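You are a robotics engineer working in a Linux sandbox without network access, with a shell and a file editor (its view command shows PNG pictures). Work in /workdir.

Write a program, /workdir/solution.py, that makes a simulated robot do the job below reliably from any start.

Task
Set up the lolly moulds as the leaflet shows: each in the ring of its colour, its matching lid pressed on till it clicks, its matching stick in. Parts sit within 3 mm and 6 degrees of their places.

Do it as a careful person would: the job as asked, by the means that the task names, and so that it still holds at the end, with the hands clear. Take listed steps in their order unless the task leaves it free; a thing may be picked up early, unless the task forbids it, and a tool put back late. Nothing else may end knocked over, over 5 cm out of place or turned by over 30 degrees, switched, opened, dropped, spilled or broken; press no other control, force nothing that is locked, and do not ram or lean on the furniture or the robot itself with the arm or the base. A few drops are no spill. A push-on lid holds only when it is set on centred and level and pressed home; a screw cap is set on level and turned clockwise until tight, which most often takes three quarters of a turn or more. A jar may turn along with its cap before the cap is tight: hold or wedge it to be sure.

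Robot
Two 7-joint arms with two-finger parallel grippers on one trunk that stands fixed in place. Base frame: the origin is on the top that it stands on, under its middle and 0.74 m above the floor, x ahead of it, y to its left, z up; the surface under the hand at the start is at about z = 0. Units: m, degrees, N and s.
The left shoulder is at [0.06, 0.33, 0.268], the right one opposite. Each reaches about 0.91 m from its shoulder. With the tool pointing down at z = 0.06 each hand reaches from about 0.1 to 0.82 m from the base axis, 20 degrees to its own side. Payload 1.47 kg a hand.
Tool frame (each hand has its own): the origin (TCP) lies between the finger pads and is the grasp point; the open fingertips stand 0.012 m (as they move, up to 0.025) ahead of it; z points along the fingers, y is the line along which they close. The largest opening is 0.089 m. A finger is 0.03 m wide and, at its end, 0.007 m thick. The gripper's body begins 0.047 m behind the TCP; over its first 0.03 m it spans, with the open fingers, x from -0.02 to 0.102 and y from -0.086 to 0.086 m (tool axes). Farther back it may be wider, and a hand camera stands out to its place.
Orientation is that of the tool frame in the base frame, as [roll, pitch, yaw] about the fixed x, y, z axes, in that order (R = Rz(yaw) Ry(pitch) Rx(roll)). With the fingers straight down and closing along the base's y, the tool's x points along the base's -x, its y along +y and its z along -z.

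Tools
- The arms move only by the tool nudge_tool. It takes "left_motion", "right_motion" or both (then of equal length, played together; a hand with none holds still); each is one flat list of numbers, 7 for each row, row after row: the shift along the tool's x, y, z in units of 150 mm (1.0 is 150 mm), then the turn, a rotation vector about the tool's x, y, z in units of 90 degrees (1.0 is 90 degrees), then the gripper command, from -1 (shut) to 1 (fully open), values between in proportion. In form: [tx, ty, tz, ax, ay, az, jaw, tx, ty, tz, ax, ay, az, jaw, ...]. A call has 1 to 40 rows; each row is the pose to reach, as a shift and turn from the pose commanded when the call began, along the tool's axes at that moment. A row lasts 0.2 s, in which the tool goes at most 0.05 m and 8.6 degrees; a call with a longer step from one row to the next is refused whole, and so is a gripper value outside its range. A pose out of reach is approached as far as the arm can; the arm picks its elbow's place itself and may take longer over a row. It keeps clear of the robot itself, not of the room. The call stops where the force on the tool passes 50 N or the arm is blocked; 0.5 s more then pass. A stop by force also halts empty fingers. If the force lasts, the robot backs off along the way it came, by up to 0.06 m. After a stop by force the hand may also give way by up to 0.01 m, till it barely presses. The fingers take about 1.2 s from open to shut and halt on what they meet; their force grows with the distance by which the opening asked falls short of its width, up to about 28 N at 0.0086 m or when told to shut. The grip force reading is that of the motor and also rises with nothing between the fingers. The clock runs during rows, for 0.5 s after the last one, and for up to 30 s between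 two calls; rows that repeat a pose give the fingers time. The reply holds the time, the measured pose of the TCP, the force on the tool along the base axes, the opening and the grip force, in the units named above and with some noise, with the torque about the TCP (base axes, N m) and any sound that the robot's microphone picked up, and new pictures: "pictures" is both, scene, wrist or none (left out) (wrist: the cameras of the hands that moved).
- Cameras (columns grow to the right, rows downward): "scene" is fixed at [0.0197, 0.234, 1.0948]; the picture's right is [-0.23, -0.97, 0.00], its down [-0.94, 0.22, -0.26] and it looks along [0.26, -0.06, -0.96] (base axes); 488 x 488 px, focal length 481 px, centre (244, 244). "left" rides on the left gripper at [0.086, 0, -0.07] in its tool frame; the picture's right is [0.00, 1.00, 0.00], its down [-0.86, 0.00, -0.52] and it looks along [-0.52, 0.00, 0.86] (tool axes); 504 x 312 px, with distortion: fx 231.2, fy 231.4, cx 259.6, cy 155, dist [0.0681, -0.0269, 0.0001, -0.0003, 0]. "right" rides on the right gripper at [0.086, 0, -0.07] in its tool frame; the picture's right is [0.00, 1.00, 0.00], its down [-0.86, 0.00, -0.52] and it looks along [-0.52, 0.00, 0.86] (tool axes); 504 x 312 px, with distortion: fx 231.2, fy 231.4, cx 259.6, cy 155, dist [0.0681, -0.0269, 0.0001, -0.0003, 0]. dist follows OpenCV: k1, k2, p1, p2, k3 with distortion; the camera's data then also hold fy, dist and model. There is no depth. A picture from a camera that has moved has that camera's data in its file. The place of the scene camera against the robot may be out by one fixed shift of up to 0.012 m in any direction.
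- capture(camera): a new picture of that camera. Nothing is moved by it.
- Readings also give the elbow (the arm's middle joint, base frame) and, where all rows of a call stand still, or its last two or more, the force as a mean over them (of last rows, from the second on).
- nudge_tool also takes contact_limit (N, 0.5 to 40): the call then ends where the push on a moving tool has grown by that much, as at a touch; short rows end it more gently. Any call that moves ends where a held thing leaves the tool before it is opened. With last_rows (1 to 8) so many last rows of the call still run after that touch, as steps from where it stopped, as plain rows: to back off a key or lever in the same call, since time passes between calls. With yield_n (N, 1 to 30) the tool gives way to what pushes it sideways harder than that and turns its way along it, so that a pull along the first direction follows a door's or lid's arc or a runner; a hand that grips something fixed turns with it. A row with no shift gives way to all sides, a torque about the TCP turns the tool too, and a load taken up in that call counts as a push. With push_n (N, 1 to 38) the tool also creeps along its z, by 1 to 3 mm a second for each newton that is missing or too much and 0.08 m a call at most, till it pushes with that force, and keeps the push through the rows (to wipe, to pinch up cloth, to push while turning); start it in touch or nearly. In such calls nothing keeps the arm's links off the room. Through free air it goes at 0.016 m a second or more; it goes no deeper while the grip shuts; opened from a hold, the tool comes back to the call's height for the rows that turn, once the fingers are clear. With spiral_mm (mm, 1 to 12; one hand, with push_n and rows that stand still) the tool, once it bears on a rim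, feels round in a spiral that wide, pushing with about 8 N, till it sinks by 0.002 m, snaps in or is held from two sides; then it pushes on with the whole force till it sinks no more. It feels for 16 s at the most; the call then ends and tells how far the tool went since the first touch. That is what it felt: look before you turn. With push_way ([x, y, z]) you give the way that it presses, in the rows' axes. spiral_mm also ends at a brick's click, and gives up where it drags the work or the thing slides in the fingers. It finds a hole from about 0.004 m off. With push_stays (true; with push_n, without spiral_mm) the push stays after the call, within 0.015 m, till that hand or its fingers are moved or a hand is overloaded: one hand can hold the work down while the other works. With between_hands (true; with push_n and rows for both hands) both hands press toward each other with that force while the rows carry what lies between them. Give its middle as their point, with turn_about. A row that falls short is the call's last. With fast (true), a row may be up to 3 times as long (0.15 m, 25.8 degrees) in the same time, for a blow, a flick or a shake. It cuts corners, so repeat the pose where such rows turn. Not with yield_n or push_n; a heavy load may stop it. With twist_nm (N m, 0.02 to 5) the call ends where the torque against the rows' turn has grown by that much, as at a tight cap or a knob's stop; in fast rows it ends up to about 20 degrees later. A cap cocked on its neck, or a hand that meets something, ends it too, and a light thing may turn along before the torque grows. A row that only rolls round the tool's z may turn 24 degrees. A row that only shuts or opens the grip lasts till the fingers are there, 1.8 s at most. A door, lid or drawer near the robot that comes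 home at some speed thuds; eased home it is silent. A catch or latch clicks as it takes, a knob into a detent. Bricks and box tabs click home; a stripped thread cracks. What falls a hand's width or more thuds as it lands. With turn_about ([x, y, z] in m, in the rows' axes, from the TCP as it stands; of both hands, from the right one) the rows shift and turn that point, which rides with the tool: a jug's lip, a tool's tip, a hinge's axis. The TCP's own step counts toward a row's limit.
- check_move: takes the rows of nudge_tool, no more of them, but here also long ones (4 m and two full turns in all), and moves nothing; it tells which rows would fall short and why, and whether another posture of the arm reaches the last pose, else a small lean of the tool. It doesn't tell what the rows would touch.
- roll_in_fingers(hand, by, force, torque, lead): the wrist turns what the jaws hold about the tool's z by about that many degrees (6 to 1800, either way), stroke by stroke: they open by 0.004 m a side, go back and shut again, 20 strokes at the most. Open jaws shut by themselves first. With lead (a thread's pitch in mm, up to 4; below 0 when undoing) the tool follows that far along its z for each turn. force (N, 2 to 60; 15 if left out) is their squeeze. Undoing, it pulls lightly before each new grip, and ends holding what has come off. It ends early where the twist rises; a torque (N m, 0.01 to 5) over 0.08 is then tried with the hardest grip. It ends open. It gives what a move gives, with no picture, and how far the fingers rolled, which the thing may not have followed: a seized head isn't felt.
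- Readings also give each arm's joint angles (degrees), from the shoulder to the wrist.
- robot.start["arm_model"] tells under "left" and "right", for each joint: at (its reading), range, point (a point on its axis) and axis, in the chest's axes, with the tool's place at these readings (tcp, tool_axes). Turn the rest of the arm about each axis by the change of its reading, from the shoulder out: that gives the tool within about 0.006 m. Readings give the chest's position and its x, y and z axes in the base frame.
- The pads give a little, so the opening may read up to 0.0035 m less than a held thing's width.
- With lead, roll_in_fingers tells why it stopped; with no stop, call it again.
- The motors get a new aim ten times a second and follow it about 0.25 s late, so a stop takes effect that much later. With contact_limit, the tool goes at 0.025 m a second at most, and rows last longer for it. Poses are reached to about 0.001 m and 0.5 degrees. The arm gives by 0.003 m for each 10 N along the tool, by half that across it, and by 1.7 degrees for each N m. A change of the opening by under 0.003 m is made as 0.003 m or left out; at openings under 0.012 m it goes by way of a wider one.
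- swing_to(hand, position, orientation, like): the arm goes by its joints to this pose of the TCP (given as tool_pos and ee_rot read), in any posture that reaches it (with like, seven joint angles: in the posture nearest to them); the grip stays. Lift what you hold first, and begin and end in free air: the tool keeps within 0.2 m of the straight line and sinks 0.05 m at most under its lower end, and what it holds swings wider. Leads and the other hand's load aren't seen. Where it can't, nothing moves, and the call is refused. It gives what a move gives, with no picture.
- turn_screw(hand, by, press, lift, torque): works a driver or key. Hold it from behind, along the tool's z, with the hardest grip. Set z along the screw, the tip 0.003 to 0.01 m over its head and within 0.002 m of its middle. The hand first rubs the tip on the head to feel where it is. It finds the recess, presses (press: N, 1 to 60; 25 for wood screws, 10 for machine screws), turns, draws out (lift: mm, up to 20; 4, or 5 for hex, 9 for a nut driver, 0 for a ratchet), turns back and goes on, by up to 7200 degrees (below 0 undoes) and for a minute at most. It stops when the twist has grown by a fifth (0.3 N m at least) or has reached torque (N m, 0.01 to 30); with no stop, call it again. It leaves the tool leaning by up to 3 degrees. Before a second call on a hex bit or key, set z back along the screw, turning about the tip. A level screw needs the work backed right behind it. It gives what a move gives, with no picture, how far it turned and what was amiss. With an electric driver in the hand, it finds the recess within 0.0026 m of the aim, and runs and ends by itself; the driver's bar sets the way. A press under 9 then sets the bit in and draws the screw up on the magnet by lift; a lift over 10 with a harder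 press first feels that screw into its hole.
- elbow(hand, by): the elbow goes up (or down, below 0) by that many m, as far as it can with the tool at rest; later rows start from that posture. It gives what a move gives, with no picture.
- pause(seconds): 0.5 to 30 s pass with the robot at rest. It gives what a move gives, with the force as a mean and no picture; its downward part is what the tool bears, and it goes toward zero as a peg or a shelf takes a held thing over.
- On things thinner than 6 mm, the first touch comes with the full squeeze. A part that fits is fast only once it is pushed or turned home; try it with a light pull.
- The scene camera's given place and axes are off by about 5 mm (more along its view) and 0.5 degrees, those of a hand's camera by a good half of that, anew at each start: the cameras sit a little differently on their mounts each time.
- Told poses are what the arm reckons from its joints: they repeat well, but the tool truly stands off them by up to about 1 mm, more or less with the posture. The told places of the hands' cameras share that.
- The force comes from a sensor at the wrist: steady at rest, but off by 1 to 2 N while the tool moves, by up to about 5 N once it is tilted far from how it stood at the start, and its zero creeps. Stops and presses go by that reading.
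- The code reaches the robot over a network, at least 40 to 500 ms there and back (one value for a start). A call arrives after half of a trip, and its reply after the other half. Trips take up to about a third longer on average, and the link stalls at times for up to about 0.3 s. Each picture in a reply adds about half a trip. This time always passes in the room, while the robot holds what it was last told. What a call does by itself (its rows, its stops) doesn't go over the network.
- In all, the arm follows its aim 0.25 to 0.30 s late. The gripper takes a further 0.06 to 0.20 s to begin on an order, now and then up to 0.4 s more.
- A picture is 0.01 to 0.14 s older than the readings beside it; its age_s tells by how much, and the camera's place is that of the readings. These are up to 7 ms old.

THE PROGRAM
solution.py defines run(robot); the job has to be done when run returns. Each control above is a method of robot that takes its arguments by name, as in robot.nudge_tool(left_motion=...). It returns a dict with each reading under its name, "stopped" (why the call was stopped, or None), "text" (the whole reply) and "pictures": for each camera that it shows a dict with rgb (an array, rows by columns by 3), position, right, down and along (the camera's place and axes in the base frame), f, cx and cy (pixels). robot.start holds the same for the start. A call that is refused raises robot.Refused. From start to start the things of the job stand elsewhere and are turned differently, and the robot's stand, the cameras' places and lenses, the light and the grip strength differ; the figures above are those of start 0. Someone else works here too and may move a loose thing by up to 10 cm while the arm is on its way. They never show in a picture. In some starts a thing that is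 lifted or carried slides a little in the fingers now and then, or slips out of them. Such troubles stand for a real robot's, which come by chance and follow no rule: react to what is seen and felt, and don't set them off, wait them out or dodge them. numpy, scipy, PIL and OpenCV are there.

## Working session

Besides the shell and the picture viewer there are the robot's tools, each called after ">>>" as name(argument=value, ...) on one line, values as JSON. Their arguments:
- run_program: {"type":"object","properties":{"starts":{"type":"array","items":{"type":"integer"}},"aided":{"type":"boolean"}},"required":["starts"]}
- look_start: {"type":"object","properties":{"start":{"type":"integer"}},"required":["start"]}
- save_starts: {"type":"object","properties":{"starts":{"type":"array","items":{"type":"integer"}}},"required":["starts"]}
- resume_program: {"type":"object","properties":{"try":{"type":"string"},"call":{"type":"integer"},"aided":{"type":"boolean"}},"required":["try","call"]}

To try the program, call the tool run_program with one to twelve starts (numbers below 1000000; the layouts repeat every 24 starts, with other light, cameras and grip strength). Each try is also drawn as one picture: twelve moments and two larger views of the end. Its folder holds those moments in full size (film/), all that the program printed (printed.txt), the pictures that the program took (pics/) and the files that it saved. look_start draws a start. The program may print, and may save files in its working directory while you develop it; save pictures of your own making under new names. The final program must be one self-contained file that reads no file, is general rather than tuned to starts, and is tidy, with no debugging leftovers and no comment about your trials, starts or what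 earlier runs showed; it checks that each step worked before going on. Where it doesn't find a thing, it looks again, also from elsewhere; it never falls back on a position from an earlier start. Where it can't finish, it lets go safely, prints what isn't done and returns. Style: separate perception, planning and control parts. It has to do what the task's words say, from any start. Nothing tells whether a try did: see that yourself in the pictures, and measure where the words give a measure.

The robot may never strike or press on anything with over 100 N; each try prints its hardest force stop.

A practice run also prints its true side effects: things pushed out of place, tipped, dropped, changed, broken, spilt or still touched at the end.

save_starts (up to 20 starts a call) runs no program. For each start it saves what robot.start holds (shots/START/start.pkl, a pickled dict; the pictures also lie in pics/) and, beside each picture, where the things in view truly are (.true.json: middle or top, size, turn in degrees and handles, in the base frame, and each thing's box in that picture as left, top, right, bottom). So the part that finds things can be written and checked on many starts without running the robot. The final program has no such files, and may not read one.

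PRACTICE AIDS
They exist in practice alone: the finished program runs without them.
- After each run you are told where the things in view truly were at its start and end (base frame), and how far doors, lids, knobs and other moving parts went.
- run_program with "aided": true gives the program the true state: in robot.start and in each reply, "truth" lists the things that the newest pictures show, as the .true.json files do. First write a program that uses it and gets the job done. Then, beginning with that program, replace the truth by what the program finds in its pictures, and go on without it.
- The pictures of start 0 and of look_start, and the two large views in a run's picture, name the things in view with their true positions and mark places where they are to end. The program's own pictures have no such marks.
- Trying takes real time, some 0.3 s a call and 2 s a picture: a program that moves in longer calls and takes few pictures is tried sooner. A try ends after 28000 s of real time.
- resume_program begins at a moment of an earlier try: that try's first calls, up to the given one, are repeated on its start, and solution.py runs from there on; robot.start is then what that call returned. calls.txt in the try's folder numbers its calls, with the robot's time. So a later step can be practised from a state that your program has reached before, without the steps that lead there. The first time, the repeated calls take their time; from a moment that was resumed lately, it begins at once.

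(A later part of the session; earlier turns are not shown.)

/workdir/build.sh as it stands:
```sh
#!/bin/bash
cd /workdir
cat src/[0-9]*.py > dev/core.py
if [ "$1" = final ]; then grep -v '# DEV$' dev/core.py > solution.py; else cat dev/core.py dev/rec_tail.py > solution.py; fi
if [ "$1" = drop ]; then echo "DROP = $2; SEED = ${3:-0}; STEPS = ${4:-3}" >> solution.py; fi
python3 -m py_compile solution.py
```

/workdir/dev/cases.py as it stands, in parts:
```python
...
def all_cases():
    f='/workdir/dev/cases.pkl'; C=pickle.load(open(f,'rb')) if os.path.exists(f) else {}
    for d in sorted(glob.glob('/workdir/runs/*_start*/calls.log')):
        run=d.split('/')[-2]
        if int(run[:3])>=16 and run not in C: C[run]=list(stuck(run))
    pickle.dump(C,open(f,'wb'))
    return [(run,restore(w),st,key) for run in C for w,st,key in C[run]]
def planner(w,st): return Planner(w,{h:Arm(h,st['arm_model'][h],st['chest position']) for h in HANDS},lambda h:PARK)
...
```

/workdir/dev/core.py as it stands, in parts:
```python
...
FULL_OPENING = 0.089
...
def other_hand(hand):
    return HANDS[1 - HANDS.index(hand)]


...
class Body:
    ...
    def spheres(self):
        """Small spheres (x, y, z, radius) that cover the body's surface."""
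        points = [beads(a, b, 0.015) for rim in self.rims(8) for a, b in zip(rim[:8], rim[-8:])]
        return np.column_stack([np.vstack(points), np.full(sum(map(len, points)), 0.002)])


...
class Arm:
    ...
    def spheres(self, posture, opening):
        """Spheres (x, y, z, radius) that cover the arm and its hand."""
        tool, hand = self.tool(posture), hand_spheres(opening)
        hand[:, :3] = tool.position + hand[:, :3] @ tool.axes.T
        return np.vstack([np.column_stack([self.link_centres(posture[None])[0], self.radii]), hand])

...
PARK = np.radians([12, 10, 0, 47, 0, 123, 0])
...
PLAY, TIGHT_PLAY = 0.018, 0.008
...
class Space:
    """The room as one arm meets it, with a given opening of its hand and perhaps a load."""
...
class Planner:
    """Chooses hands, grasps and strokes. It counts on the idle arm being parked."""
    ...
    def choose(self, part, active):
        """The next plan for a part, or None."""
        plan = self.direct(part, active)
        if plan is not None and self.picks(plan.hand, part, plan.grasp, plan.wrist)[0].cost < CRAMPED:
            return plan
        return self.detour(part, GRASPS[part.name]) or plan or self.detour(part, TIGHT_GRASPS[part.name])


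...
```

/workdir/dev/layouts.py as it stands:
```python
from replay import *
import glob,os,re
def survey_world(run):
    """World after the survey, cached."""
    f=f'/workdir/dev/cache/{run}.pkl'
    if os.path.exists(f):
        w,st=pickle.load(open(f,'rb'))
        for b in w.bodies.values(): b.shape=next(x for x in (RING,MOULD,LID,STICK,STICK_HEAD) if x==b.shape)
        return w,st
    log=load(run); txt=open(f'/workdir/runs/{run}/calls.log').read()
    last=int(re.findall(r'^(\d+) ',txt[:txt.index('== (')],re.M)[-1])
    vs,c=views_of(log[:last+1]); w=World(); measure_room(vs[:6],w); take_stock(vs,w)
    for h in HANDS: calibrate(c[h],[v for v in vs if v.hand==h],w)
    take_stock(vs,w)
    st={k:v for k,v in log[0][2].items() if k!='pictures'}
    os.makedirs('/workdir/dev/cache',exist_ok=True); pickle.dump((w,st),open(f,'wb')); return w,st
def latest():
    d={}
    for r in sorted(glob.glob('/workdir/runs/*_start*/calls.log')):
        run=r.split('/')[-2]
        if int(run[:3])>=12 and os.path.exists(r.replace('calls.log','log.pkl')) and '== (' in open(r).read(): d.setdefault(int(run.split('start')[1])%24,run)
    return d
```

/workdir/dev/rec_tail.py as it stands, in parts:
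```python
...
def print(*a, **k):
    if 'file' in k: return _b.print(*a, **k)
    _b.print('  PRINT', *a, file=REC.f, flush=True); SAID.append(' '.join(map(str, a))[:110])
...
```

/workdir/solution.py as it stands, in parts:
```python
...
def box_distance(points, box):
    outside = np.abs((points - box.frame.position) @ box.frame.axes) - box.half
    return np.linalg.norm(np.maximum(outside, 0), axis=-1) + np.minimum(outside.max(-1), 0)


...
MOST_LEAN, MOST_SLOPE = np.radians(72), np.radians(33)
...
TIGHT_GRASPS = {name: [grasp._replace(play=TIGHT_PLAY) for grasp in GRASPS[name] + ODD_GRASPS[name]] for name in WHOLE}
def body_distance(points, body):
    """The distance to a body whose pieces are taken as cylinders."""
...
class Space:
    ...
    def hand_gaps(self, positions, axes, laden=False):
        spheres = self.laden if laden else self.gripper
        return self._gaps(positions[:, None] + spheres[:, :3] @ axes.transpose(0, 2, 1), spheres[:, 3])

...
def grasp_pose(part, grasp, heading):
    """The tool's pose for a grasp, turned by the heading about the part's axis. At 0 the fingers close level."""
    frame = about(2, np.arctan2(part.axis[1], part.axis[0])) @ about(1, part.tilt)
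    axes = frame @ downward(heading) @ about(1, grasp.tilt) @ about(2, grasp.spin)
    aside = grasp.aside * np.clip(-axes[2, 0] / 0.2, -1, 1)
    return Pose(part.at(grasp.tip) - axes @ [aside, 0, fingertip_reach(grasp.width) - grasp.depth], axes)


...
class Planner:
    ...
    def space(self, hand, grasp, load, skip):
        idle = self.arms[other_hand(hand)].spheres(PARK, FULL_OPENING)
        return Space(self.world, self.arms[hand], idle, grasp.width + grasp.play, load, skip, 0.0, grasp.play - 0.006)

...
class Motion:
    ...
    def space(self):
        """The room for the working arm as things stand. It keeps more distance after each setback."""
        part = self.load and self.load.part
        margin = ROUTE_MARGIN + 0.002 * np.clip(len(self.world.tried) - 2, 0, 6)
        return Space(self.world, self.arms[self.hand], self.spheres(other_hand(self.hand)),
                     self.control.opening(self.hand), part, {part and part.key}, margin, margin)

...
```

>>> run_program(starts=[1020,1021,1022,1023,1024,1025,1026,1027,1028,1029,1030,1031])

```text
start 1020: the program ran to its end; ended at 524 s after 345 calls; force stops 0; side effects: none; picture: runs/029_start1020/film.png
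truly, at the start (base frame, m): lolly stand middle [0.26, 0.09, 0.021], turned -90.0 degrees; red lolly mould middle [0.414, 0.384, 0.038], turned -44.0 degrees; red lolly stick middle [0.391, -0.143, 0.064], turned -94.0 degrees; orange lolly stick middle [0.399, -0.029, 0.064], turned -94.0 degrees; yellow lolly mould middle [0.443, 0.099, 0.038], turned -1.0 degrees; yellow lolly stick middle [0.388, -0.181, 0.064], turned -94.0 degrees; green lolly mould middle [0.329, 0.295, 0.038], turned -103.0 degrees; green lolly stick middle [0.386, -0.219, 0.064], turned -94.0 degrees; blue lolly mould middle [0.436, 0.225, 0.038], turned -11.0 degrees; blue lolly stick middle [0.396, -0.067, 0.064], turned -94.0 degrees; purple lolly mould middle [0.071, 0.194, 0.038], turned -162.0 degrees; purple lolly stick middle [0.393, -0.105, 0.064], turned -94.0 degrees; red mould lid middle [0.45, -0.333, 0.012], turned 93.0 degrees; orange mould lid middle [0.16, -0.137, 0.012], turned 37.0 degrees; yellow mould lid middle [0.131, 0.091, 0.012], turned 155.0 degrees; green mould lid middle [0.187, -0.225, 0.012], turned 133.0 degrees
truly, at the end (base frame, m): lolly stand middle [0.26, 0.09, 0.021], turned -90.0 degrees; red lolly mould middle [0.293, 0.158, 0.044], turned -154.0 degrees; red lolly stick middle [0.293, 0.158, 0.079], turned -5.0 degrees; orange lolly mould middle [0.295, 0.089, 0.044], turned 5.0 degrees; orange lolly stick middle [0.294, 0.09, 0.079], turned -94.0 degrees; yellow lolly mould middle [0.294, 0.022, 0.044], turned 3.0 degrees; yellow lolly stick middle [0.295, 0.023, 0.079], turned -34.0 degrees; green lolly mould middle [0.226, 0.158, 0.044], turned -136.0 degrees; green lolly stick middle [0.227, 0.159, 0.079], turned -34.0 degrees; blue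 lolly mould middle [0.225, 0.09, 0.044], turned -46.0 degrees; blue lolly stick middle [0.225, 0.09, 0.079], turned -79.0 degrees; purple lolly mould middle [0.226, 0.022, 0.044], turned -177.0 degrees; purple lolly stick middle [0.226, 0.022, 0.079], turned -5.0 degrees; red mould lid middle [0.293, 0.158, 0.083], turned -148.0 degrees; orange mould lid middle [0.295, 0.089, 0.083], turned 126.0 degrees; yellow mould lid middle [0.294, 0.022, 0.083], turned 156.0 degrees
red mould: something has been moved
green lid: stopped (left hand): the held thing left the tool; the commanded pose is now the measured one
All six moulds are set up.

start 1021: the program ran to its end; ended at 561 s after 334 calls; force stops 0; side effects: none; picture: runs/029_start1021/film.png
truly, at the start (base frame, m): lolly stand middle [0.251, -0.044, 0.021], turned -89.0 degrees; red lolly mould middle [0.452, 0.194, 0.038], turned 138.0 degrees; red lolly stick middle [0.38, -0.271, 0.064], turned -90.0 degrees; orange lolly mould middle [0.442, 0.293, 0.038], turned 69.0 degrees; orange lolly stick middle [0.379, -0.157, 0.064], turned -90.0 degrees; yellow lolly mould middle [0.173, 0.172, 0.038], turned 86.0 degrees; yellow lolly stick middle [0.38, -0.309, 0.064], turned -90.0 degrees; green lolly mould middle [0.266, 0.433, 0.038], turned 23.0 degrees; green lolly stick middle [0.38, -0.347, 0.064], turned -90.0 degrees; blue lolly mould middle [0.349, 0.164, 0.038], turned 172.0 degrees; blue lolly stick middle [0.379, -0.195, 0.064], turned -90.0 degrees; purple lolly stick middle [0.379, -0.233, 0.064], turned -90.0 degrees; red mould lid middle [0.229, -0.461, 0.012], turned 137.0 degrees; orange mould lid middle [0.082, -0.209, 0.012], turned -111.0 degrees; yellow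 mould lid middle [0.525, -0.364, 0.012], turned 125.0 degrees; green mould lid middle [0.498, -0.258, 0.012], turned -111.0 degrees
truly, at the end (base frame, m): lolly stand middle [0.251, -0.044, 0.021], turned -89.0 degrees; red lolly mould middle [0.284, 0.026, 0.044], turned 108.0 degrees; red lolly stick middle [0.284, 0.026, 0.079], turned -89.0 degrees; orange lolly mould middle [0.284, -0.043, 0.044], turned 84.0 degrees; orange lolly stick middle [0.285, -0.043, 0.079], turned 1.0 degrees; yellow lolly mould middle [0.287, -0.111, 0.044], turned 57.0 degrees; yellow lolly stick middle [0.287, -0.111, 0.079], turned 31.0 degrees; green lolly mould middle [0.215, 0.023, 0.044], turned -52.0 degrees; green lolly stick middle [0.215, 0.023, 0.079], turned -90.0 degrees; blue lolly mould middle [0.217, -0.045, 0.044], turned 156.0 degrees; blue lolly stick middle [0.217, -0.044, 0.079], turned -59.0 degrees; purple lolly mould middle [0.219, -0.114, 0.044], turned -161.0 degrees; purple lolly stick middle [0.218, -0.113, 0.079], turned -90.0 degrees; red mould lid middle [0.284, 0.026, 0.083], turned -88.0 degrees; orange mould lid middle [0.284, -0.043, 0.083], turned -172.0 degrees; yellow mould lid middle [0.287, -0.111, 0.083], turned -105.0 degrees
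yellow lid: it is not where it was
All six moulds are set up.

start 1022: the program ran to its end; ended at 536 s after 365 calls; force stops 0; side effects: none; picture: runs/029_start1022/film.png
truly, at the start (base frame, m): lolly stand middle [0.269, 0.191, 0.021], turned -89.0 degrees; red lolly mould middle [0.313, 0.436, 0.038], turned -113.0 degrees; red lolly stick middle [0.395, -0.019, 0.064], turned -90.0 degrees; orange lolly mould middle [0.401, 0.384, 0.038], turned -63.0 degrees; orange lolly stick middle [0.395, 0.095, 0.064], turned -90.0 degrees; yellow lolly mould middle [0.413, 0.263, 0.038], turned 164.0 degrees; yellow lolly stick middle [0.395, -0.057, 0.064], turned -90.0 degrees; green lolly mould middle [0.182, 0.484, 0.038], turned -173.0 degrees; green lolly stick middle [0.395, -0.095, 0.064], turned -90.0 degrees; blue lolly stick middle [0.395, 0.057, 0.064], turned -90.0 degrees; purple lolly mould middle [0.083, 0.181, 0.038], turned -41.0 degrees; purple lolly stick middle [0.395, 0.019, 0.064], turned -90.0 degrees; red mould lid middle [0.081, 0.075, 0.012], turned 21.0 degrees; orange mould lid middle [0.287, -0.093, 0.012], turned -51.0 degrees; yellow mould lid middle [0.406, 0.186, 0.012], turned 25.0 degrees; green mould lid middle [0.116, -0.097, 0.012], turned -101.0 degrees
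truly, at the end (base frame, m): lolly stand middle [0.269, 0.191, 0.021], turned -89.0 degrees; red lolly mould middle [0.301, 0.259, 0.044], turned -143.0 degrees; red lolly stick middle [0.301, 0.259, 0.079], turned -89.0 degrees; orange lolly mould middle [0.303, 0.191, 0.044], turned -34.0 degrees; orange lolly stick middle [0.304, 0.191, 0.079], turned -120.0 degrees; yellow lolly mould middle [0.305, 0.122, 0.044], turned 134.0 degrees; yellow lolly stick middle [0.305, 0.122, 0.079], turned -90.0 degrees; green lolly mould middle [0.234, 0.257, 0.044], turned 67.0 degrees; green lolly stick middle [0.234, 0.257, 0.079], turned -60.0 degrees; blue lolly mould middle [0.235, 0.19, 0.044], turned 148.0 degrees; blue lolly stick middle [0.235, 0.19, 0.079], turned -104.0 degrees; purple lolly mould middle [0.237, 0.122, 0.044], turned 5.0 degrees; purple lolly stick middle [0.238, 0.122, 0.079], turned -90.0 degrees; red mould lid middle [0.301, 0.259, 0.083], turned -10.0 degrees; orange mould lid middle [0.303, 0.191, 0.083], turned -67.0 degrees; yellow mould lid middle [0.305, 0.122, 0.083], turned 57.0 degrees
All six moulds are set up.

start 1023: the program ran to its end; ended at 641 s after 322 calls; force stops 0; side effects: none; picture: runs/029_start1023/film.png
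truly, at the start (base frame, m): lolly stand middle [0.395, 0.029, 0.021], turned -3.0 degrees; red lolly mould middle [0.347, 0.188, 0.038], turned 91.0 degrees; red lolly stick middle [0.395, -0.219, 0.064], turned -90.0 degrees; orange lolly mould middle [0.163, 0.048, 0.038], turned 63.0 degrees; orange lolly stick middle [0.395, -0.105, 0.064], turned -90.0 degrees; yellow lolly mould middle [0.397, 0.38, 0.038], turned 59.0 degrees; yellow lolly stick middle [0.395, -0.257, 0.064], turned -90.0 degrees; green lolly mould middle [0.237, -0.065, 0.038], turned 88.0 degrees; green lolly stick middle [0.395, -0.295, 0.064], turned -90.0 degrees; blue lolly mould middle [0.095, 0.186, 0.038], turned -3.0 degrees; blue lolly stick middle [0.395, -0.143, 0.064], turned -90.0 degrees; purple lolly mould middle [0.422, 0.151, 0.038], turned 110.0 degrees; purple lolly stick middle [0.395, -0.181, 0.064], turned -90.0 degrees; red mould lid middle [0.142, -0.13, 0.012], turned 164.0 degrees; orange mould lid middle [0.354, -0.377, 0.012], turned 121.0 degrees; yellow mould lid middle [0.255, -0.178, 0.012], turned 36.0 degrees
truly, at the end (base frame, m): lolly stand middle [0.395, 0.029, 0.021], turned -3.0 degrees; red lolly mould middle [0.329, 0.067, 0.044], turned 107.0 degrees; red lolly stick middle [0.329, 0.067, 0.079], turned 0.0 degrees; orange lolly mould middle [0.397, 0.064, 0.044], turned 34.0 degrees; orange lolly stick middle [0.397, 0.064, 0.079], turned -60.0 degrees; yellow lolly mould middle [0.465, 0.059, 0.044], turned 0.0 degrees; yellow lolly stick middle [0.465, 0.06, 0.079], turned -12.0 degrees; green lolly mould middle [0.325, 0.0, 0.044], turned 103.0 degrees; green lolly stick middle [0.326, 0.0, 0.079], turned -45.0 degrees; blue lolly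 mould middle [0.394, -0.005, 0.044], turned 13.0 degrees; blue lolly stick middle [0.394, -0.005, 0.079], turned -15.0 degrees; purple lolly mould middle [0.461, -0.009, 0.044], turned 81.0 degrees; purple lolly stick middle [0.461, -0.009, 0.079], turned -30.0 degrees; red mould lid middle [0.329, 0.067, 0.083], turned 151.0 degrees; orange mould lid middle [0.397, 0.064, 0.083], turned -161.0 degrees; yellow mould lid middle [0.465, 0.059, 0.083], turned 80.0 degrees
All six moulds are set up.

start 1024: the program ran to its end; ended at 602 s after 352 calls; force stops 0; side effects: none; picture: runs/029_start1024/film.png
truly, at the start (base frame, m): lolly stand middle [0.265, -0.233, 0.021], turned -90.0 degrees; red lolly mould middle [0.347, 0.196, 0.038], turned -11.0 degrees; red lolly stick middle [0.4, -0.384, 0.064], turned -85.0 degrees; orange lolly mould middle [0.117, 0.013, 0.038], turned -161.0 degrees; orange lolly stick middle [0.389, -0.271, 0.064], turned -85.0 degrees; yellow lolly mould middle [0.383, 0.053, 0.038], turned 174.0 degrees; yellow lolly stick middle [0.403, -0.422, 0.064], turned -85.0 degrees; green lolly mould middle [0.221, -0.052, 0.038], turned -43.0 degrees; green lolly stick middle [0.406, -0.46, 0.064], turned -85.0 degrees; blue lolly mould middle [0.31, 0.014, 0.038], turned -1.0 degrees; blue lolly stick middle [0.393, -0.309, 0.064], turned -85.0 degrees; purple lolly mould middle [0.368, -0.065, 0.038], turned -39.0 degrees; purple lolly stick middle [0.396, -0.347, 0.064], turned -85.0 degrees; orange mould lid middle [0.42, -0.636, 0.012], turned -22.0 degrees; yellow mould lid middle [0.28, -0.458, 0.012], turned -92.0 degrees; green mould lid middle [0.087, -0.231, 0.012], turned -26.0 degrees
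truly, at the end (base frame, m): lolly stand middle [0.265, -0.233, 0.021], turned -90.0 degrees; red lolly mould middle [0.299, -0.165, 0.044], turned -42.0 degrees; red lolly stick middle [0.3, -0.165, 0.079], turned -70.0 degrees; orange lolly mould middle [0.299, -0.233, 0.044], turned -116.0 degrees; orange lolly stick middle [0.3, -0.233, 0.079], turned -85.0 degrees; yellow lolly mould middle [0.3, -0.301, 0.044], turned 128.0 degrees; yellow lolly stick middle [0.3, -0.301, 0.079], turned -115.0 degrees; green lolly mould middle [0.231, -0.166, 0.044], turned -41.0 degrees; green lolly stick middle [0.231, -0.166, 0.079], turned 20.0 degrees; blue lolly mould middle [0.231, -0.234, 0.044], turned -28.0 degrees; blue lolly stick middle [0.232, -0.234, 0.079], turned -85.0 degrees; purple lolly mould middle [0.232, -0.301, 0.044], turned 141.0 degrees; purple lolly stick middle [0.233, -0.302, 0.079], turned -25.0 degrees; red mould lid middle [0.299, -0.165, 0.083], turned 31.0 degrees; orange mould lid middle [0.299, -0.233, 0.083], turned -53.0 degrees; yellow mould lid middle [0.3, -0.301, 0.083], turned -65.0 degrees
All six moulds are set up.

start 1025: the program ran to its end; ended at 658 s after 337 calls; force stops 0; side effects: none; picture: runs/029_start1025/film.png
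truly, at the start (base frame, m): lolly stand middle [0.159, 0.124, 0.021], turned 78.0 degrees; red lolly mould middle [0.208, 0.393, 0.038], turned 179.0 degrees; red lolly stick middle [0.381, -0.119, 0.064], turned -86.0 degrees; orange lolly mould middle [0.431, 0.367, 0.038], turned -95.0 degrees; orange lolly stick middle [0.373, -0.006, 0.064], turned -86.0 degrees; yellow lolly mould middle [0.384, 0.269, 0.038], turned -5.0 degrees; yellow lolly stick middle [0.384, -0.157, 0.064], turned -86.0 degrees; green lolly mould middle [0.276, 0.424, 0.038], turned 177.0 degrees; green lolly stick middle [0.386, -0.195, 0.064], turned -86.0 degrees; blue lolly mould middle [0.178, 0.327, 0.038], turned 125.0 degrees; blue lolly stick middle [0.376, -0.044, 0.064], turned -86.0 degrees; purple lolly mould middle [0.473, 0.257, 0.038], turned -60.0 degrees; purple lolly stick middle [0.378, -0.081, 0.064], turned -86.0 degrees; red mould lid middle [0.211, -0.377, 0.012], turned 139.0 degrees; orange mould lid middle [0.555, -0.098, 0.012], turned 58.0 degrees; yellow mould lid middle [0.306, 0.257, 0.012], turned -114.0 degrees
truly, at the end (base frame, m): lolly stand middle [0.159, 0.124, 0.021], turned 78.0 degrees; red lolly mould middle [0.111, 0.064, 0.044], turned 122.0 degrees; red lolly stick middle [0.111, 0.065, 0.079], turned -101.0 degrees; orange lolly mould middle [0.126, 0.131, 0.044], turned 129.0 degrees; orange lolly stick middle [0.126, 0.131, 0.079], turned 154.0 degrees; yellow lolly mould middle [0.14, 0.198, 0.044], turned -94.0 degrees; yellow lolly stick middle [0.14, 0.198, 0.079], turned 154.0 degrees; green lolly mould middle [0.178, 0.05, 0.044], turned 147.0 degrees; green lolly stick middle [0.178, 0.05, 0.079], turned -70.0 degrees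; blue lolly mould middle [0.192, 0.117, 0.044], turned 80.0 degrees; blue lolly stick middle [0.193, 0.116, 0.079], turned -101.0 degrees; purple lolly mould middle [0.206, 0.183, 0.044], turned -59.0 degrees; purple lolly stick middle [0.207, 0.183, 0.079], turned -71.0 degrees; red mould lid middle [0.111, 0.064, 0.083], turned -10.0 degrees; orange mould lid middle [0.126, 0.131, 0.083], turned 117.0 degrees; yellow mould lid middle [0.14, 0.198, 0.083], turned -141.0 degrees
All six moulds are set up.

start 1026: the program ran to its end; ended at 614 s after 369 calls; force stops 0; side effects: none; picture: runs/029_start1026/film.png
truly, at the start (base frame, m): lolly stand middle [0.265, 0.159, 0.021], turned -84.0 degrees; red lolly mould middle [0.399, 0.328, 0.038], turned -139.0 degrees; red lolly stick middle [0.461, -0.045, 0.064], turned -86.0 degrees; orange lolly mould middle [0.353, 0.585, 0.038], turned -152.0 degrees; orange lolly stick middle [0.453, 0.069, 0.064], turned -86.0 degrees; yellow lolly mould middle [0.407, 0.442, 0.038], turned -174.0 degrees; yellow lolly stick middle [0.464, -0.083, 0.064], turned -86.0 degrees; green lolly mould middle [0.484, 0.172, 0.038], turned 143.0 degrees; green lolly stick middle [0.467, -0.12, 0.064], turned -86.0 degrees; blue lolly mould middle [0.325, 0.35, 0.038], turned -142.0 degrees; blue lolly stick middle [0.455, 0.031, 0.064], turned -86.0 degrees; purple lolly mould middle [0.199, 0.436, 0.038], turned 45.0 degrees; purple lolly stick middle [0.458, -0.007, 0.064], turned -86.0 degrees; orange mould lid middle [0.282, -0.012, 0.012], turned 156.0 degrees; yellow mould lid middle [0.233, -0.238, 0.012], turned 175.0 degrees; green mould lid middle [0.177, -0.008, 0.012], turned 176.0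 degrees
truly, at the end (base frame, m): lolly stand middle [0.265, 0.159, 0.021], turned -84.0 degrees; red lolly mould middle [0.291, 0.23, 0.044], turned -157.0 degrees; red lolly stick middle [0.291, 0.229, 0.079], turned 19.0 degrees; orange lolly mould middle [0.298, 0.162, 0.044], turned -151.0 degrees; orange lolly stick middle [0.298, 0.163, 0.079], turned -85.0 degrees; yellow lolly mould middle [0.305, 0.094, 0.044], turned 171.0 degrees; yellow lolly stick middle [0.304, 0.094, 0.079], turned -56.0 degrees; green lolly mould middle [0.224, 0.223, 0.044], turned 158.0 degrees; green lolly stick middle [0.225, 0.223, 0.079], turned -55.0 degrees; blue lolly mould middle [0.23, 0.155, 0.044], turned 128.0 degrees; blue lolly stick middle [0.231, 0.155, 0.079], turned -86.0 degrees; purple lolly mould middle [0.238, 0.088, 0.044], turned -45.0 degrees; purple lolly stick middle [0.239, 0.088, 0.079], turned -26.0 degrees; red mould lid middle [0.291, 0.23, 0.083], turned 42.0 degrees; orange mould lid middle [0.298, 0.162, 0.083], turned 141.0 degrees; yellow mould lid middle [0.305, 0.094, 0.083], turned -140.0 degrees
green lid: something has been moved
green lid: something has been moved
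red lid: there was no clear way for the arm
All six moulds are set up.

start 1027: the program ran to its end; ended at 611 s after 360 calls; force stops 0; side effects: none; picture: runs/029_start1027/film.png
truly, at the start (base frame, m): lolly stand middle [0.272, -0.01, 0.021], turned -91.0 degrees; red lolly stick middle [0.397, -0.236, 0.064], turned -91.0 degrees; orange lolly mould middle [0.341, 0.34, 0.038], turned 5.0 degrees; orange lolly stick middle [0.398, -0.122, 0.064], turned -91.0 degrees; yellow lolly stick middle [0.396, -0.274, 0.064], turned -91.0 degrees; green lolly mould middle [0.412, 0.013, 0.038], turned -172.0 degrees; green lolly stick middle [0.396, -0.312, 0.064], turned -91.0 degrees; blue lolly mould middle [0.3, 0.206, 0.038], turned -35.0 degrees; blue lolly stick middle [0.398, -0.16, 0.064], turned -91.0 degrees; purple lolly mould middle [0.201, 0.215, 0.038], turned -51.0 degrees; purple lolly stick middle [0.397, -0.198, 0.064], turned -91.0 degrees; orange mould lid middle [0.307, -0.348, 0.012], turned 103.0 degrees; green mould lid middle [0.295, -0.249, 0.012], turned 88.0 degrees; purple mould lid middle [0.613, -0.189, 0.012], turned -138.0 degrees; stick holder middle [0.397, -0.217, 0.04], turned -91.0 degrees; lolly leaflet middle [0.57, 0.198, 0.133], turned -95.0 degrees
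truly, at the end (base frame, m): lolly stand middle [0.272, -0.01, 0.021], turned -91.0 degrees; red lolly mould middle [0.308, 0.057, 0.044], turned -20.0 degrees; red lolly stick middle [0.308, 0.057, 0.079], turned -61.0 degrees; orange lolly mould middle [0.306, -0.011, 0.044], turned -115.0 degrees; orange lolly stick middle [0.306, -0.01, 0.079], turned -107.0 degrees; yellow lolly mould middle [0.305, -0.08, 0.044], turned 98.0 degrees; yellow lolly stick middle [0.305, -0.079, 0.079], turned -60.0 degrees; green lolly mould middle [0.24, 0.058, 0.044], turned -125.0 degrees; green lolly stick middle [0.24, 0.058, 0.079], turned 89.0 degrees; blue lolly mould middle [0.238, -0.009, 0.044], turned -65.0 degrees; blue lolly stick middle [0.238, -0.009, 0.079], turned -31.0 degrees; purple lolly mould middle [0.237, -0.078, 0.044], turned -54.0 degrees; purple lolly stick middle [0.238, -0.078, 0.079], turned -1.0 degrees; red mould lid middle [0.308, 0.057, 0.083], turned 150.0 degrees; orange mould lid middle [0.306, -0.011, 0.083], turned 116.0 degrees; yellow mould lid middle [0.305, -0.08, 0.083], turned -117.0 degrees
All six moulds are set up.

start 1028: the program ran to its end; ended at 642 s after 324 calls; force stops 0; side effects: none; picture: runs/029_start1028/film.png
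truly, at the start (base frame, m): lolly stand middle [0.384, 0.156, 0.021], turned 177.0 degrees; red lolly mould middle [0.076, 0.186, 0.038], turned -48.0 degrees; red lolly stick middle [0.386, -0.11, 0.064], turned -91.0 degrees; orange lolly mould middle [0.426, 0.327, 0.038], turned -175.0 degrees; orange lolly stick middle [0.389, 0.004, 0.064], turned -91.0 degrees; yellow lolly mould middle [0.449, 0.402, 0.038], turned -103.0 degrees; yellow lolly stick middle [0.385, -0.148, 0.064], turned -91.0 degrees; green lolly mould middle [0.164, 0.365, 0.038], turned -120.0 degrees; green lolly stick middle [0.384, -0.186, 0.064], turned -91.0 degrees; blue lolly mould middle [0.237, 0.398, 0.038], turned 160.0 degrees; blue lolly stick middle [0.388, -0.034, 0.064], turned -91.0 degrees; purple lolly mould middle [0.334, 0.348, 0.038], turned 141.0 degrees; purple lolly stick middle [0.387, -0.072, 0.064], turned -91.0 degrees; red mould lid middle [0.185, -0.009, 0.012], turned -172.0 degrees; orange mould lid middle [0.254, -0.293, 0.012], turned 77.0 degrees; yellow mould lid middle [0.401, -0.323, 0.012], turned -33.0 degrees
truly, at the end (base frame, m): lolly stand middle [0.384, 0.156, 0.021], turned 177.0 degrees; red lolly mould middle [0.45, 0.118, 0.044], turned 133.0 degrees; red lolly stick middle [0.45, 0.118, 0.079], turned -91.0 degrees; orange lolly mould middle [0.382, 0.121, 0.044], turned 154.0 degrees; orange lolly stick middle [0.382, 0.121, 0.079], turned -91.0 degrees; yellow lolly mould middle [0.314, 0.126, 0.044], turned -134.0 degrees; yellow lolly stick middle [0.314, 0.126, 0.079], turned -2.0 degrees; green lolly mould middle [0.454, 0.185, 0.044], turned -76.0 degrees; green lolly stick middle [0.454, 0.185, 0.079], turned 43.0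 degrees; blue lolly mould middle [0.386, 0.189, 0.044], turned 174.0 degrees; blue lolly stick middle [0.386, 0.189, 0.079], turned -91.0 degrees; purple lolly mould middle [0.319, 0.193, 0.044], turned 78.0 degrees; purple lolly stick middle [0.319, 0.192, 0.079], turned -91.0 degrees; red mould lid middle [0.45, 0.118, 0.083], turned -113.0 degrees; orange mould lid middle [0.382, 0.121, 0.083], turned 154.0 degrees; yellow mould lid middle [0.314, 0.126, 0.083], turned -19.0 degrees
All six moulds are set up.

start 1029: the program ran to its end; ended at 619 s after 348 calls; force stops 0; side effects: none; picture: runs/029_start1029/film.png
truly, at the start (base frame, m): lolly stand middle [0.202, 0.092, 0.021], turned 17.0 degrees; red lolly mould middle [0.3, 0.396, 0.038], turned 44.0 degrees; red lolly stick middle [0.396, -0.135, 0.064], turned -92.0 degrees; orange lolly stick middle [0.4, -0.021, 0.064], turned -92.0 degrees; yellow lolly mould middle [0.366, 0.248, 0.038], turned 173.0 degrees; yellow lolly stick middle [0.395, -0.173, 0.064], turned -92.0 degrees; green lolly mould middle [0.22, 0.285, 0.038], turned -178.0 degrees; green lolly stick middle [0.394, -0.211, 0.064], turned -92.0 degrees; blue lolly mould middle [0.276, -0.065, 0.038], turned -33.0 degrees; blue lolly stick middle [0.399, -0.059, 0.064], turned -92.0 degrees; purple lolly mould middle [0.376, 0.352, 0.038], turned 140.0 degrees; purple lolly stick middle [0.398, -0.097, 0.064], turned -92.0 degrees; red mould lid middle [0.538, 0.032, 0.012], turned 125.0 degrees; orange mould lid middle [0.244, -0.341, 0.012], turned -75.0 degrees; yellow mould lid middle [0.451, -0.287, 0.012], turned 63.0 degrees; green mould lid middle [0.161, -0.075, 0.012], turned -138.0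 degrees
truly, at the end (base frame, m): lolly stand middle [0.202, 0.092, 0.021], turned 17.0 degrees; red lolly mould middle [0.126, 0.105, 0.044], turned 14.0 degrees; red lolly stick middle [0.127, 0.104, 0.079], turned -168.0 degrees; orange lolly mould middle [0.191, 0.124, 0.044], turned -163.0 degrees; orange lolly stick middle [0.191, 0.124, 0.079], turned -77.0 degrees; yellow lolly mould middle [0.257, 0.144, 0.044], turned 156.0 degrees; yellow lolly stick middle [0.257, 0.144, 0.079], turned -47.0 degrees; green lolly mould middle [0.147, 0.039, 0.044], turned -88.0 degrees; green lolly stick middle [0.147, 0.039, 0.079], turned -167.0 degrees; blue lolly mould middle [0.212, 0.059, 0.044], turned -17.0 degrees; blue lolly stick middle [0.212, 0.059, 0.079], turned -166.0 degrees; purple lolly mould middle [0.277, 0.079, 0.044], turned 92.0 degrees; purple lolly stick middle [0.277, 0.078, 0.079], turned -136.0 degrees; red mould lid middle [0.126, 0.105, 0.083], turned 21.0 degrees; orange mould lid middle [0.191, 0.124, 0.083], turned 15.0 degrees; yellow mould lid middle [0.257, 0.144, 0.083], turned 91.0 degrees
purple mould: something has been moved
All six moulds are set up.

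start 1030: the program ran to its end; ended at 535 s after 330 calls; force stops 0; side effects: none; picture: runs/029_start1030/film.png
truly, at the start (base frame, m): lolly stand middle [0.26, 0.14, 0.021], turned -90.0 degrees; red lolly mould middle [0.367, 0.295, 0.038], turned 138.0 degrees; red lolly stick middle [0.381, -0.047, 0.064], turned -90.0 degrees; orange lolly mould middle [0.203, 0.505, 0.038], turned 41.0 degrees; orange lolly stick middle [0.38, 0.067, 0.064], turned -90.0 degrees; yellow lolly mould middle [0.207, 0.43, 0.038], turned 79.0 degrees; yellow lolly stick middle [0.381, -0.085, 0.064], turned -90.0 degrees; green lolly mould middle [0.124, 0.226, 0.038], turned -93.0 degrees; green lolly stick middle [0.381, -0.123, 0.064], turned -90.0 degrees; blue lolly mould middle [0.382, 0.182, 0.038], turned -96.0 degrees; blue lolly stick middle [0.38, 0.029, 0.064], turned -90.0 degrees; purple lolly mould middle [0.275, 0.341, 0.038], turned 92.0 degrees; purple lolly stick middle [0.38, -0.009, 0.064], turned -90.0 degrees; red mould lid middle [0.057, -0.098, 0.012], turned -166.0 degrees; orange mould lid middle [0.293, -0.327, 0.012], turned -128.0 degrees; yellow mould lid middle [0.25, -0.077, 0.012], turned 82.0 degrees
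truly, at the end (base frame, m): lolly stand middle [0.26, 0.14, 0.021], turned -90.0 degrees; red lolly mould middle [0.294, 0.208, 0.044], turned 153.0 degrees; red lolly stick middle [0.295, 0.207, 0.079], turned -79.0 degrees; orange lolly mould middle [0.294, 0.14, 0.044], turned -5.0 degrees; orange lolly stick middle [0.295, 0.139, 0.079], turned -104.0 degrees; yellow lolly mould middle [0.295, 0.072, 0.044], turned -11.0 degrees; yellow lolly stick middle [0.295, 0.072, 0.079], turned -149.0 degrees; green lolly mould middle [0.227, 0.207, 0.044], turned -109.0 degrees; green lolly stick middle [0.227, 0.208, 0.079], turned -77.0 degrees; blue lolly mould middle [0.227, 0.14, 0.044], turned -110.0 degrees; blue lolly stick middle [0.227, 0.14, 0.079], turned -58.0 degrees; purple lolly mould middle [0.226, 0.071, 0.044], turned 16.0 degrees; purple lolly stick middle [0.226, 0.071, 0.079], turned -90.0 degrees; red mould lid middle [0.294, 0.208, 0.083], turned -115.0 degrees; orange mould lid middle [0.294, 0.14, 0.083], turned -79.0 degrees; yellow mould lid middle [0.295, 0.072, 0.083], turned 171.0 degrees
All six moulds are set up.

start 1031: the program ran to its end; ended at 702 s after 398 calls; force stops 0; side effects: none; picture: runs/029_start1031/film.png
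truly, at the start (base frame, m): lolly stand middle [0.31, -0.129, 0.021], turned 178.0 degrees; red lolly mould middle [0.271, 0.09, 0.038], turned 15.0 degrees; red lolly stick middle [0.32, -0.381, 0.064], turned -91.0 degrees; orange lolly mould middle [0.029, 0.14, 0.038], turned -121.0 degrees; orange lolly stick middle [0.323, -0.267, 0.064], turned -91.0 degrees; yellow lolly mould middle [0.344, 0.021, 0.038], turned 87.0 degrees; yellow lolly stick middle [0.32, -0.419, 0.064], turned -91.0 degrees; green lolly mould middle [0.093, -0.08, 0.038], turned 79.0 degrees; green lolly stick middle [0.319, -0.457, 0.064], turned -91.0 degrees; blue lolly mould middle [0.124, 0.034, 0.038], turned -102.0 degrees; blue lolly stick middle [0.322, -0.305, 0.064], turned -91.0 degrees; purple lolly mould middle [0.282, 0.277, 0.038], turned 151.0 degrees; purple lolly stick middle [0.321, -0.343, 0.064], turned -91.0 degrees; yellow mould lid middle [0.405, -0.344, 0.012], turned 79.0 degrees; green mould lid middle [0.053, -0.222, 0.012], turned 154.0 degrees; purple mould lid middle [0.407, -0.577, 0.012], turned -103.0 degrees
truly, at the end (base frame, m): lolly stand middle [0.31, -0.129, 0.021], turned 178.0 degrees; red lolly mould middle [0.378, -0.165, 0.044], turned 17.0 degrees; red lolly stick middle [0.377, -0.165, 0.079], turned -16.0 degrees; orange lolly mould middle [0.309, -0.164, 0.044], turned -74.0 degrees; orange lolly stick middle [0.309, -0.164, 0.079], turned -151.0 degrees; yellow lolly mould middle [0.241, -0.162, 0.044], turned -1.0 degrees; yellow lolly stick middle [0.241, -0.161, 0.079], turned -16.0 degrees; green lolly mould middle [0.378, -0.097, 0.044], turned 79.0 degrees; green lolly stick middle [0.377, -0.097, 0.079], turned -2.0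 degrees; blue lolly mould middle [0.311, -0.096, 0.044], turned -71.0 degrees; blue lolly stick middle [0.311, -0.096, 0.079], turned 0.0 degrees; purple lolly mould middle [0.242, -0.093, 0.044], turned 70.0 degrees; purple lolly stick middle [0.242, -0.094, 0.079], turned -91.0 degrees; red mould lid middle [0.378, -0.165, 0.083], turned 106.0 degrees; orange mould lid middle [0.309, -0.164, 0.083], turned -114.0 degrees; yellow mould lid middle [0.241, -0.162, 0.083], turned 111.0 degrees
purple mould: something has been moved
All six moulds are set up.
```

```bash
cd /workdir && cp solution.py final_029.py && rm -rf src_029 && cp -r src src_029 && ls runs/029_start1020 runs/029_start1020/film; ls runs/029_start1020/pics | tail -6; tail -5 runs/029_start1020/calls.txt | cut -c1-200; cat runs/029_start1020/pics/$(ls runs/029_start1020/pics | grep json | tail -1) | cut -c1-600; python3 -c "
from PIL import Image
print(Image.open('runs/029_start1020/film.png').size)"
```

```text
runs/029_start1020:
calls.txt
film
film.png
pics
printed.txt
solution.py

runs/029_start1020/film:
00_0s.png
01_24s.png
02_51s.png
03_82s.png
04_106s.png
05_133s.png
06_170s.png
07_211s.png
08_263s.png
09_345s.png
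10_429s.png
11_524s.png
385_right.json
385_right.png
387_right.json
387_right.png
389_right.json
389_right.png
341 516.8 s swing_to
342 516.8 s capture
343 520.0 s swing_to
344 520.1 s capture
345 523.9 s swing_to
{"position": [0.1734, 0.084, 0.2441], "right": [-0.0827, 0.9965, -0.0007], "down": [0.8522, 0.0711, 0.5184], "along": [0.5167, 0.0422, -0.8552], "f": 231.2, "cx": 259.6, "cy": 155.0, "fy": 231.4, "dist": [0.0681, -0.0269, 0.0001, -0.0003, 0], "model": "radial", "age_s": 0.113}
(1280, 1000)
```

View /workdir/runs/029_start1020/film.png

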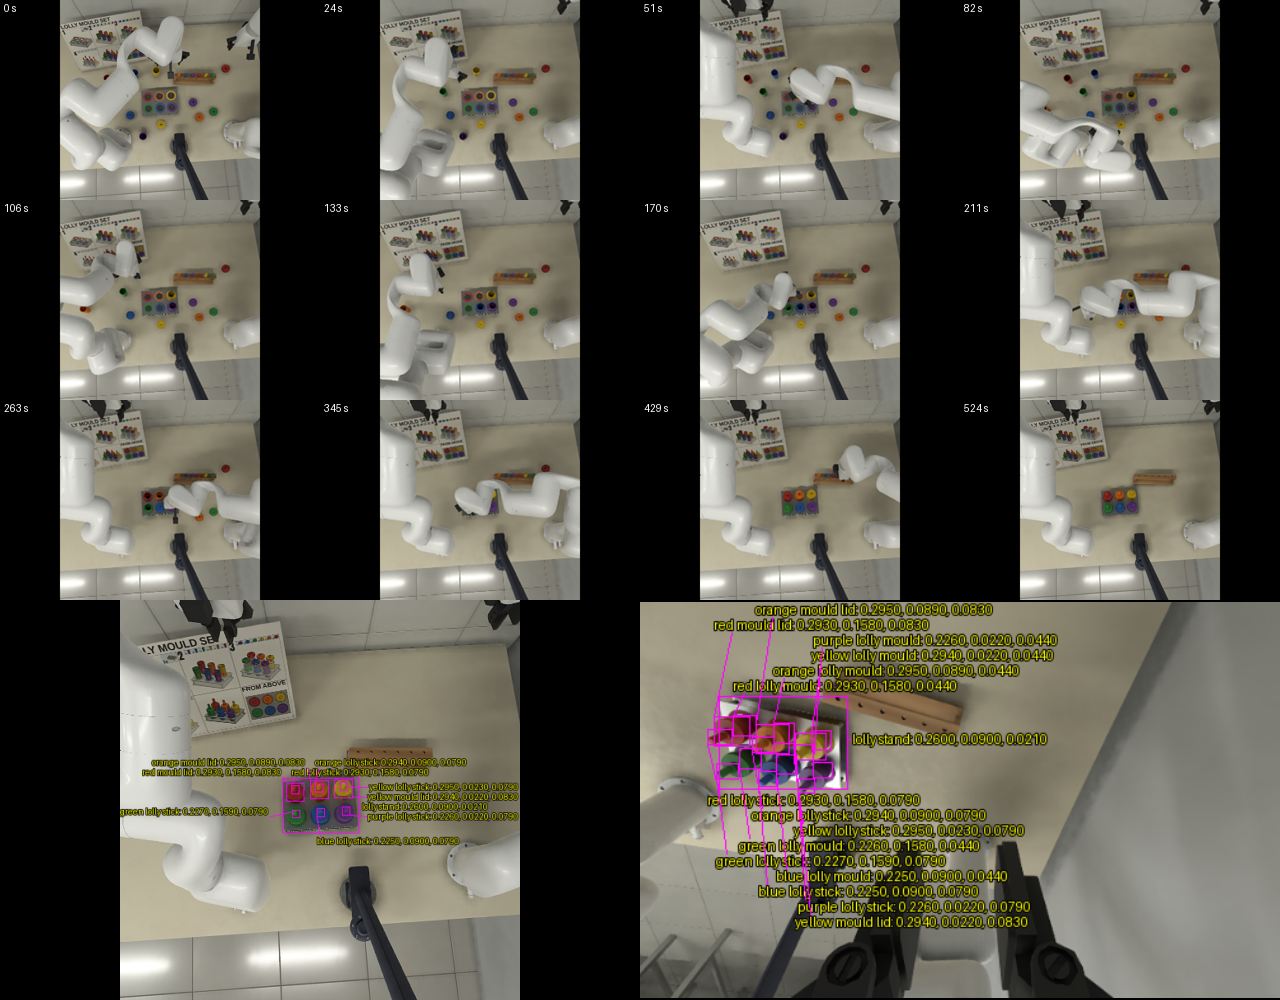

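```bash
cd /workdir && cat > dev/_t.py <<'E'
import re,glob,collections
C=collections.Counter(); n=0
for f in sorted(glob.glob('/workdir/runs/0[12]*_start*/calls.log')):
    run=f.split('/')[-2]
    if int(run[:3])<16: continue
    L=open(f).read().split('\n'); n+=1
    P=[l for l in L if 'PRINT' in l]
    for i,l in enumerate(L):
        m=re.match(r'\s+PRINT (\w+) (\w+): .*(left the tool|slipped)',l)
        if m:
            ok=f'{m[1]} {m[2]}' not in P[-1]; C[m[2],ok]+=1
            prev=[x for x in L[:i] if re.match(r'\d+ \d',x)][-1]
            if m[2]=='stick' or not ok: print(run,m[1],m[2],ok,prev.split()[3],re.findall(r'\[[^\]]*\]',prev)[0])
print(n,C)
E
python3 dev/_t.py
```

```text
016_start21 orange stick True nudge [0.4004, -0.022, 0.2137]
016_start4 orange mould False nudge [0.4809, 0.189, 0.1957]
017_start4 orange mould False swing [0.2885, -0.056, 0.2254]
018_start17 yellow stick True nudge [0.3839, -0.156, 0.206]
018_start19 red lid False swing [0.255, 0.0275, 0.2237]
021_start30 red lid False nudge [0.3932, 0.0786, 0.1809]
021_start39 orange lid False swing [0.2395, -0.1442, 0.185]
021_start41 red lid False swing [0.2111, -0.3777, 0.1854]
021_start41 red lid False swing [0.2267, -0.092, 0.1397]
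021_start41 red lid False nudge [0.3293, 0.1394, 0.2523]
021_start43 purple lid False nudge [0.2706, -0.2308, 0.1797]
027_start86 orange stick False nudge [0.2559, -0.03, 0.1772]
027_start90 yellow stick True swing [0.3029, -0.0086, 0.179]
027_start93 red stick True nudge [0.3952, -0.1346, 0.2347]
028_start93 blue stick True nudge [0.3968, -0.0593, 0.2405]
95 Counter({('lid', True): 16, ('mould', True): 14, ('lid', False): 7, ('stick', True): 5, ('mould', False): 2, ('stick', False): 1})
```

```bash
cd /workdir && ./build.sh >/dev/null && cp final_029.py solution.py && cd dev && cat > _t.py <<'E'
from cases import *
C=all_cases()
for i in (23,24,25,26,28,29,30):
    run,w,st,k=C[i]; P=planner(w,st); part=w.bodies[k]; out=[]
    for g in TIGHT_GRASPS['stick']:
        sp=P.space('right',g,None,{k})
        poses=[grasp_pose(part,g,h) for h in np.radians(np.arange(0,360,7.5))]
        poses=[p for p in poses if p.axes[2,2]<-np.cos(MOST_LEAN) and abs(p.axes[2,1])<0.8]
        if not poses: continue
        G=sp.hand_gaps(np.array([p.position for p in poses]),np.array([p.axes for p in poses]))
        j=G.argmax(); out.append((G[j],g,poses[j],sp))
    out.sort(key=lambda o:-o[0]); print(i,run,k)
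    for gap,g,p,sp in out[:2]:
        S=sp.gripper; X=p.position+S[:,:3]@p.axes.T
        D={'table':X[:,2]}; D.update({n:box_distance(X,b) for n,b in zip(('stand','rail','base'),sp.boxes)}); D.update({str(b.key):body_distance(X,b) for b in sp.bodies})
        near=sorted((round((d-S[:,3]).min()*1000,1),n,(S[(d-S[:,3]).argmin()]*1000).round().tolist()) for n,d in D.items())[:2]
        print('   gap %.1f tip %.3f tilt %.0f slope %.0f'%(gap*1000,g.tip,np.degrees(g.tilt),np.degrees(np.arcsin(p.axes[2,1]))),[(float(a),b,c) for a,b,c in near])
E
python3 _t.py
```

```text
23 025_start53 ('stick', 'blue')
   gap 4.0 tip 0.102 tilt 72 slope 0 [(6.7, 'table', [11.0, -14.0, 21.0, 4.0]), (16.1, 'stand', [86.0, 0.0, -73.0, 25.0])]
   gap -0.4 tip 0.102 tilt 55 slope 22 [(-0.4, 'table', [11.0, -14.0, 21.0, 4.0]), (2.8, 'stand', [86.0, 0.0, -73.0, 25.0])]
24 027_start85 ('stick', 'orange')
   gap 1.6 tip 0.039 tilt 90 slope 0 [(1.6, 'stand', [0.0, 11.0, 21.0, 4.0]), (4.3, "('lid', 'yellow')", [11.0, 12.0, 9.0, 6.0])]
   gap 1.6 tip 0.039 tilt -90 slope 0 [(1.6, 'stand', [0.0, -11.0, 21.0, 4.0]), (4.3, "('lid', 'yellow')", [-11.0, -12.0, 9.0, 6.0])]
25 027_start88 ('stick', 'green')
   gap -5.4 tip 0.039 tilt -108 slope -52 [(-5.4, 'rail', [11.0, -11.0, 21.0, 4.0]), (-5.1, 'base', [11.0, 11.0, 21.0, 4.0])]
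   gap -5.5 tip 0.030 tilt -90 slope -52 [(-5.5, "('lid', 'yellow')", [-43.0, 8.0, -89.0, 14.0]), (-5.2, 'rail', [11.0, -11.0, 21.0, 4.0])]
26 027_start92 ('stick', 'orange')
   gap 1.6 tip 0.012 tilt 90 slope 45 [(1.6, 'rail', [11.0, 11.0, 21.0, 4.0]), (2.3, 'table', [11.0, -11.0, 21.0, 4.0])]
   gap 1.6 tip 0.012 tilt -90 slope -45 [(1.6, 'rail', [-11.0, -11.0, 21.0, 4.0]), (2.3, 'table', [-11.0, 11.0, 21.0, 4.0])]
28 028_start86 ('stick', 'red')
   gap 0.6 tip 0.048 tilt -90 slope -30 [(0.6, 'base', [11.0, -11.0, 21.0, 4.0]), (1.3, 'table', [11.0, 11.0, 21.0, 4.0])]
   gap 0.6 tip 0.048 tilt 90 slope 30 [(0.6, 'base', [-11.0, 11.0, 21.0, 4.0]), (1.3, 'table', [-11.0, -11.0, 21.0, 4.0])]
29 028_start86 ('stick', 'yellow')
   gap 0.9 tip 0.093 tilt 90 slope -22 [(0.9, 'base', [-11.0, -14.0, 21.0, 4.0]), (1.2, 'rail', [-7.0, -38.0, -37.0, 12.0])]
   gap 0.9 tip 0.102 tilt 90 slope -22 [(0.9, 'base', [-11.0, -14.0, 21.0, 4.0]), (1.6, 'rail', [-7.0, -38.0, -37.0, 12.0])]
30 028_start86 ('stick', 'green')
   gap 1.1 tip 0.102 tilt 90 slope 7 [(1.1, 'table', [11.0, -14.0, 21.0, 4.0]), (1.5, 'stand', [-11.0, 16.0, -3.0, 6.0])]
   gap 1.1 tip 0.102 tilt -90 slope -7 [(1.1, 'table', [-11.0, 14.0, 21.0, 4.0]), (1.5, 'stand', [11.0, -16.0, -3.0, 6.0])]
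```

```bash
cd /workdir/dev && cat t_cases.py | head -30; cat > _t.py <<'E'
from cases import *
import core,time
C=all_cases()
def space(self, hand, grasp, load, skip):
    idle = self.arms[other_hand(hand)].spheres(PARK, FULL_OPENING)
    return Space(self.world, self.arms[hand], idle, grasp.width + grasp.play, load, skip, M*(grasp.play<PLAY), grasp.play - 0.006)
Planner.space=space
M=float(sys.argv[1]); core.MOST_SLOPE=np.radians(float(sys.argv[2]))
for i in range(len(C)):
    run,w,st,k=C[i]; t=time.time(); p=planner(w,st).choose(w.bodies[k],'right')
    print(i,run[:3]+run[9:],k[0],p and (round(float(p.cost),1),p.hand[0],round(float(p.grasp.tip),3),round(np.degrees(p.grasp.tilt)),p.grasp.play),round(time.time()-t))
E
(OMP_NUM_THREADS=1 python3 _t.py 0 33 > o1.txt & OMP_NUM_THREADS=1 python3 _t.py -0.0025 48 > o2.txt; wait); paste o1.txt <(cut -d' ' -f4- o2.txt) | grep None
```

```text
from cases import *
import time
from multiprocessing import Pool
C=all_cases()
def f(i):
    run,w,st,k=C[i]; w.far_wall=0.765; w.side_wall=w.__dict__.get('wall',w.side_wall); P=planner(w,st); t=time.process_time(); p=P.choose(w.bodies[k],'left')
    return f"{i} {k[0]} {time.process_time()-t:.0f}s "+('None' if p is None else f"{p.cost:.1f} {p.hand} w{p.wrist} tip{p.grasp.tip*1000:.0f} t{np.degrees(p.grasp.tilt):.0f} spin{np.degrees(p.grasp.spin):.0f} play{p.grasp.play*1000:.0f} {p.grasp.seats}")
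with Pool(2) as p: print('\n'.join(p.map(f,eval(sys.argv[1]) if len(sys.argv)>1 else range(len(C)),1)))
4 02124 mould None 5	None 7
7 02130 lid None 2	None 2
9 02133 stick None 3	None 4
11 02139 stick None 3	None 3
14 02143 lid None 2	None 2
15 02143 stick None 3	None 3
17 02144 stick None 3	None 8
19 02429 stick None 3	None 3
20 02437 stick None 3	(5.7, 'r', 0.102, 55, 0.008) 6
23 02553 stick None 3	None 4
24 02785 stick None 4	(3.4, 'l', 0.039, -72, 0.008) 9
25 02788 stick None 3	None 4
26 02792 stick None 3	(5.3, 'r', 0.012, -90, 0.008) 12
27 02795 stick None 3	None 3
28 02886 stick None 4	(5.8, 'l', 0.039, -90, 0.008) 18
29 02886 stick None 3	(6.4, 'r', 0.08, -65, 0.008) 22
30 02886 stick None 3	(4.5, 'l', 0.093, 108, 0.008) 7
```

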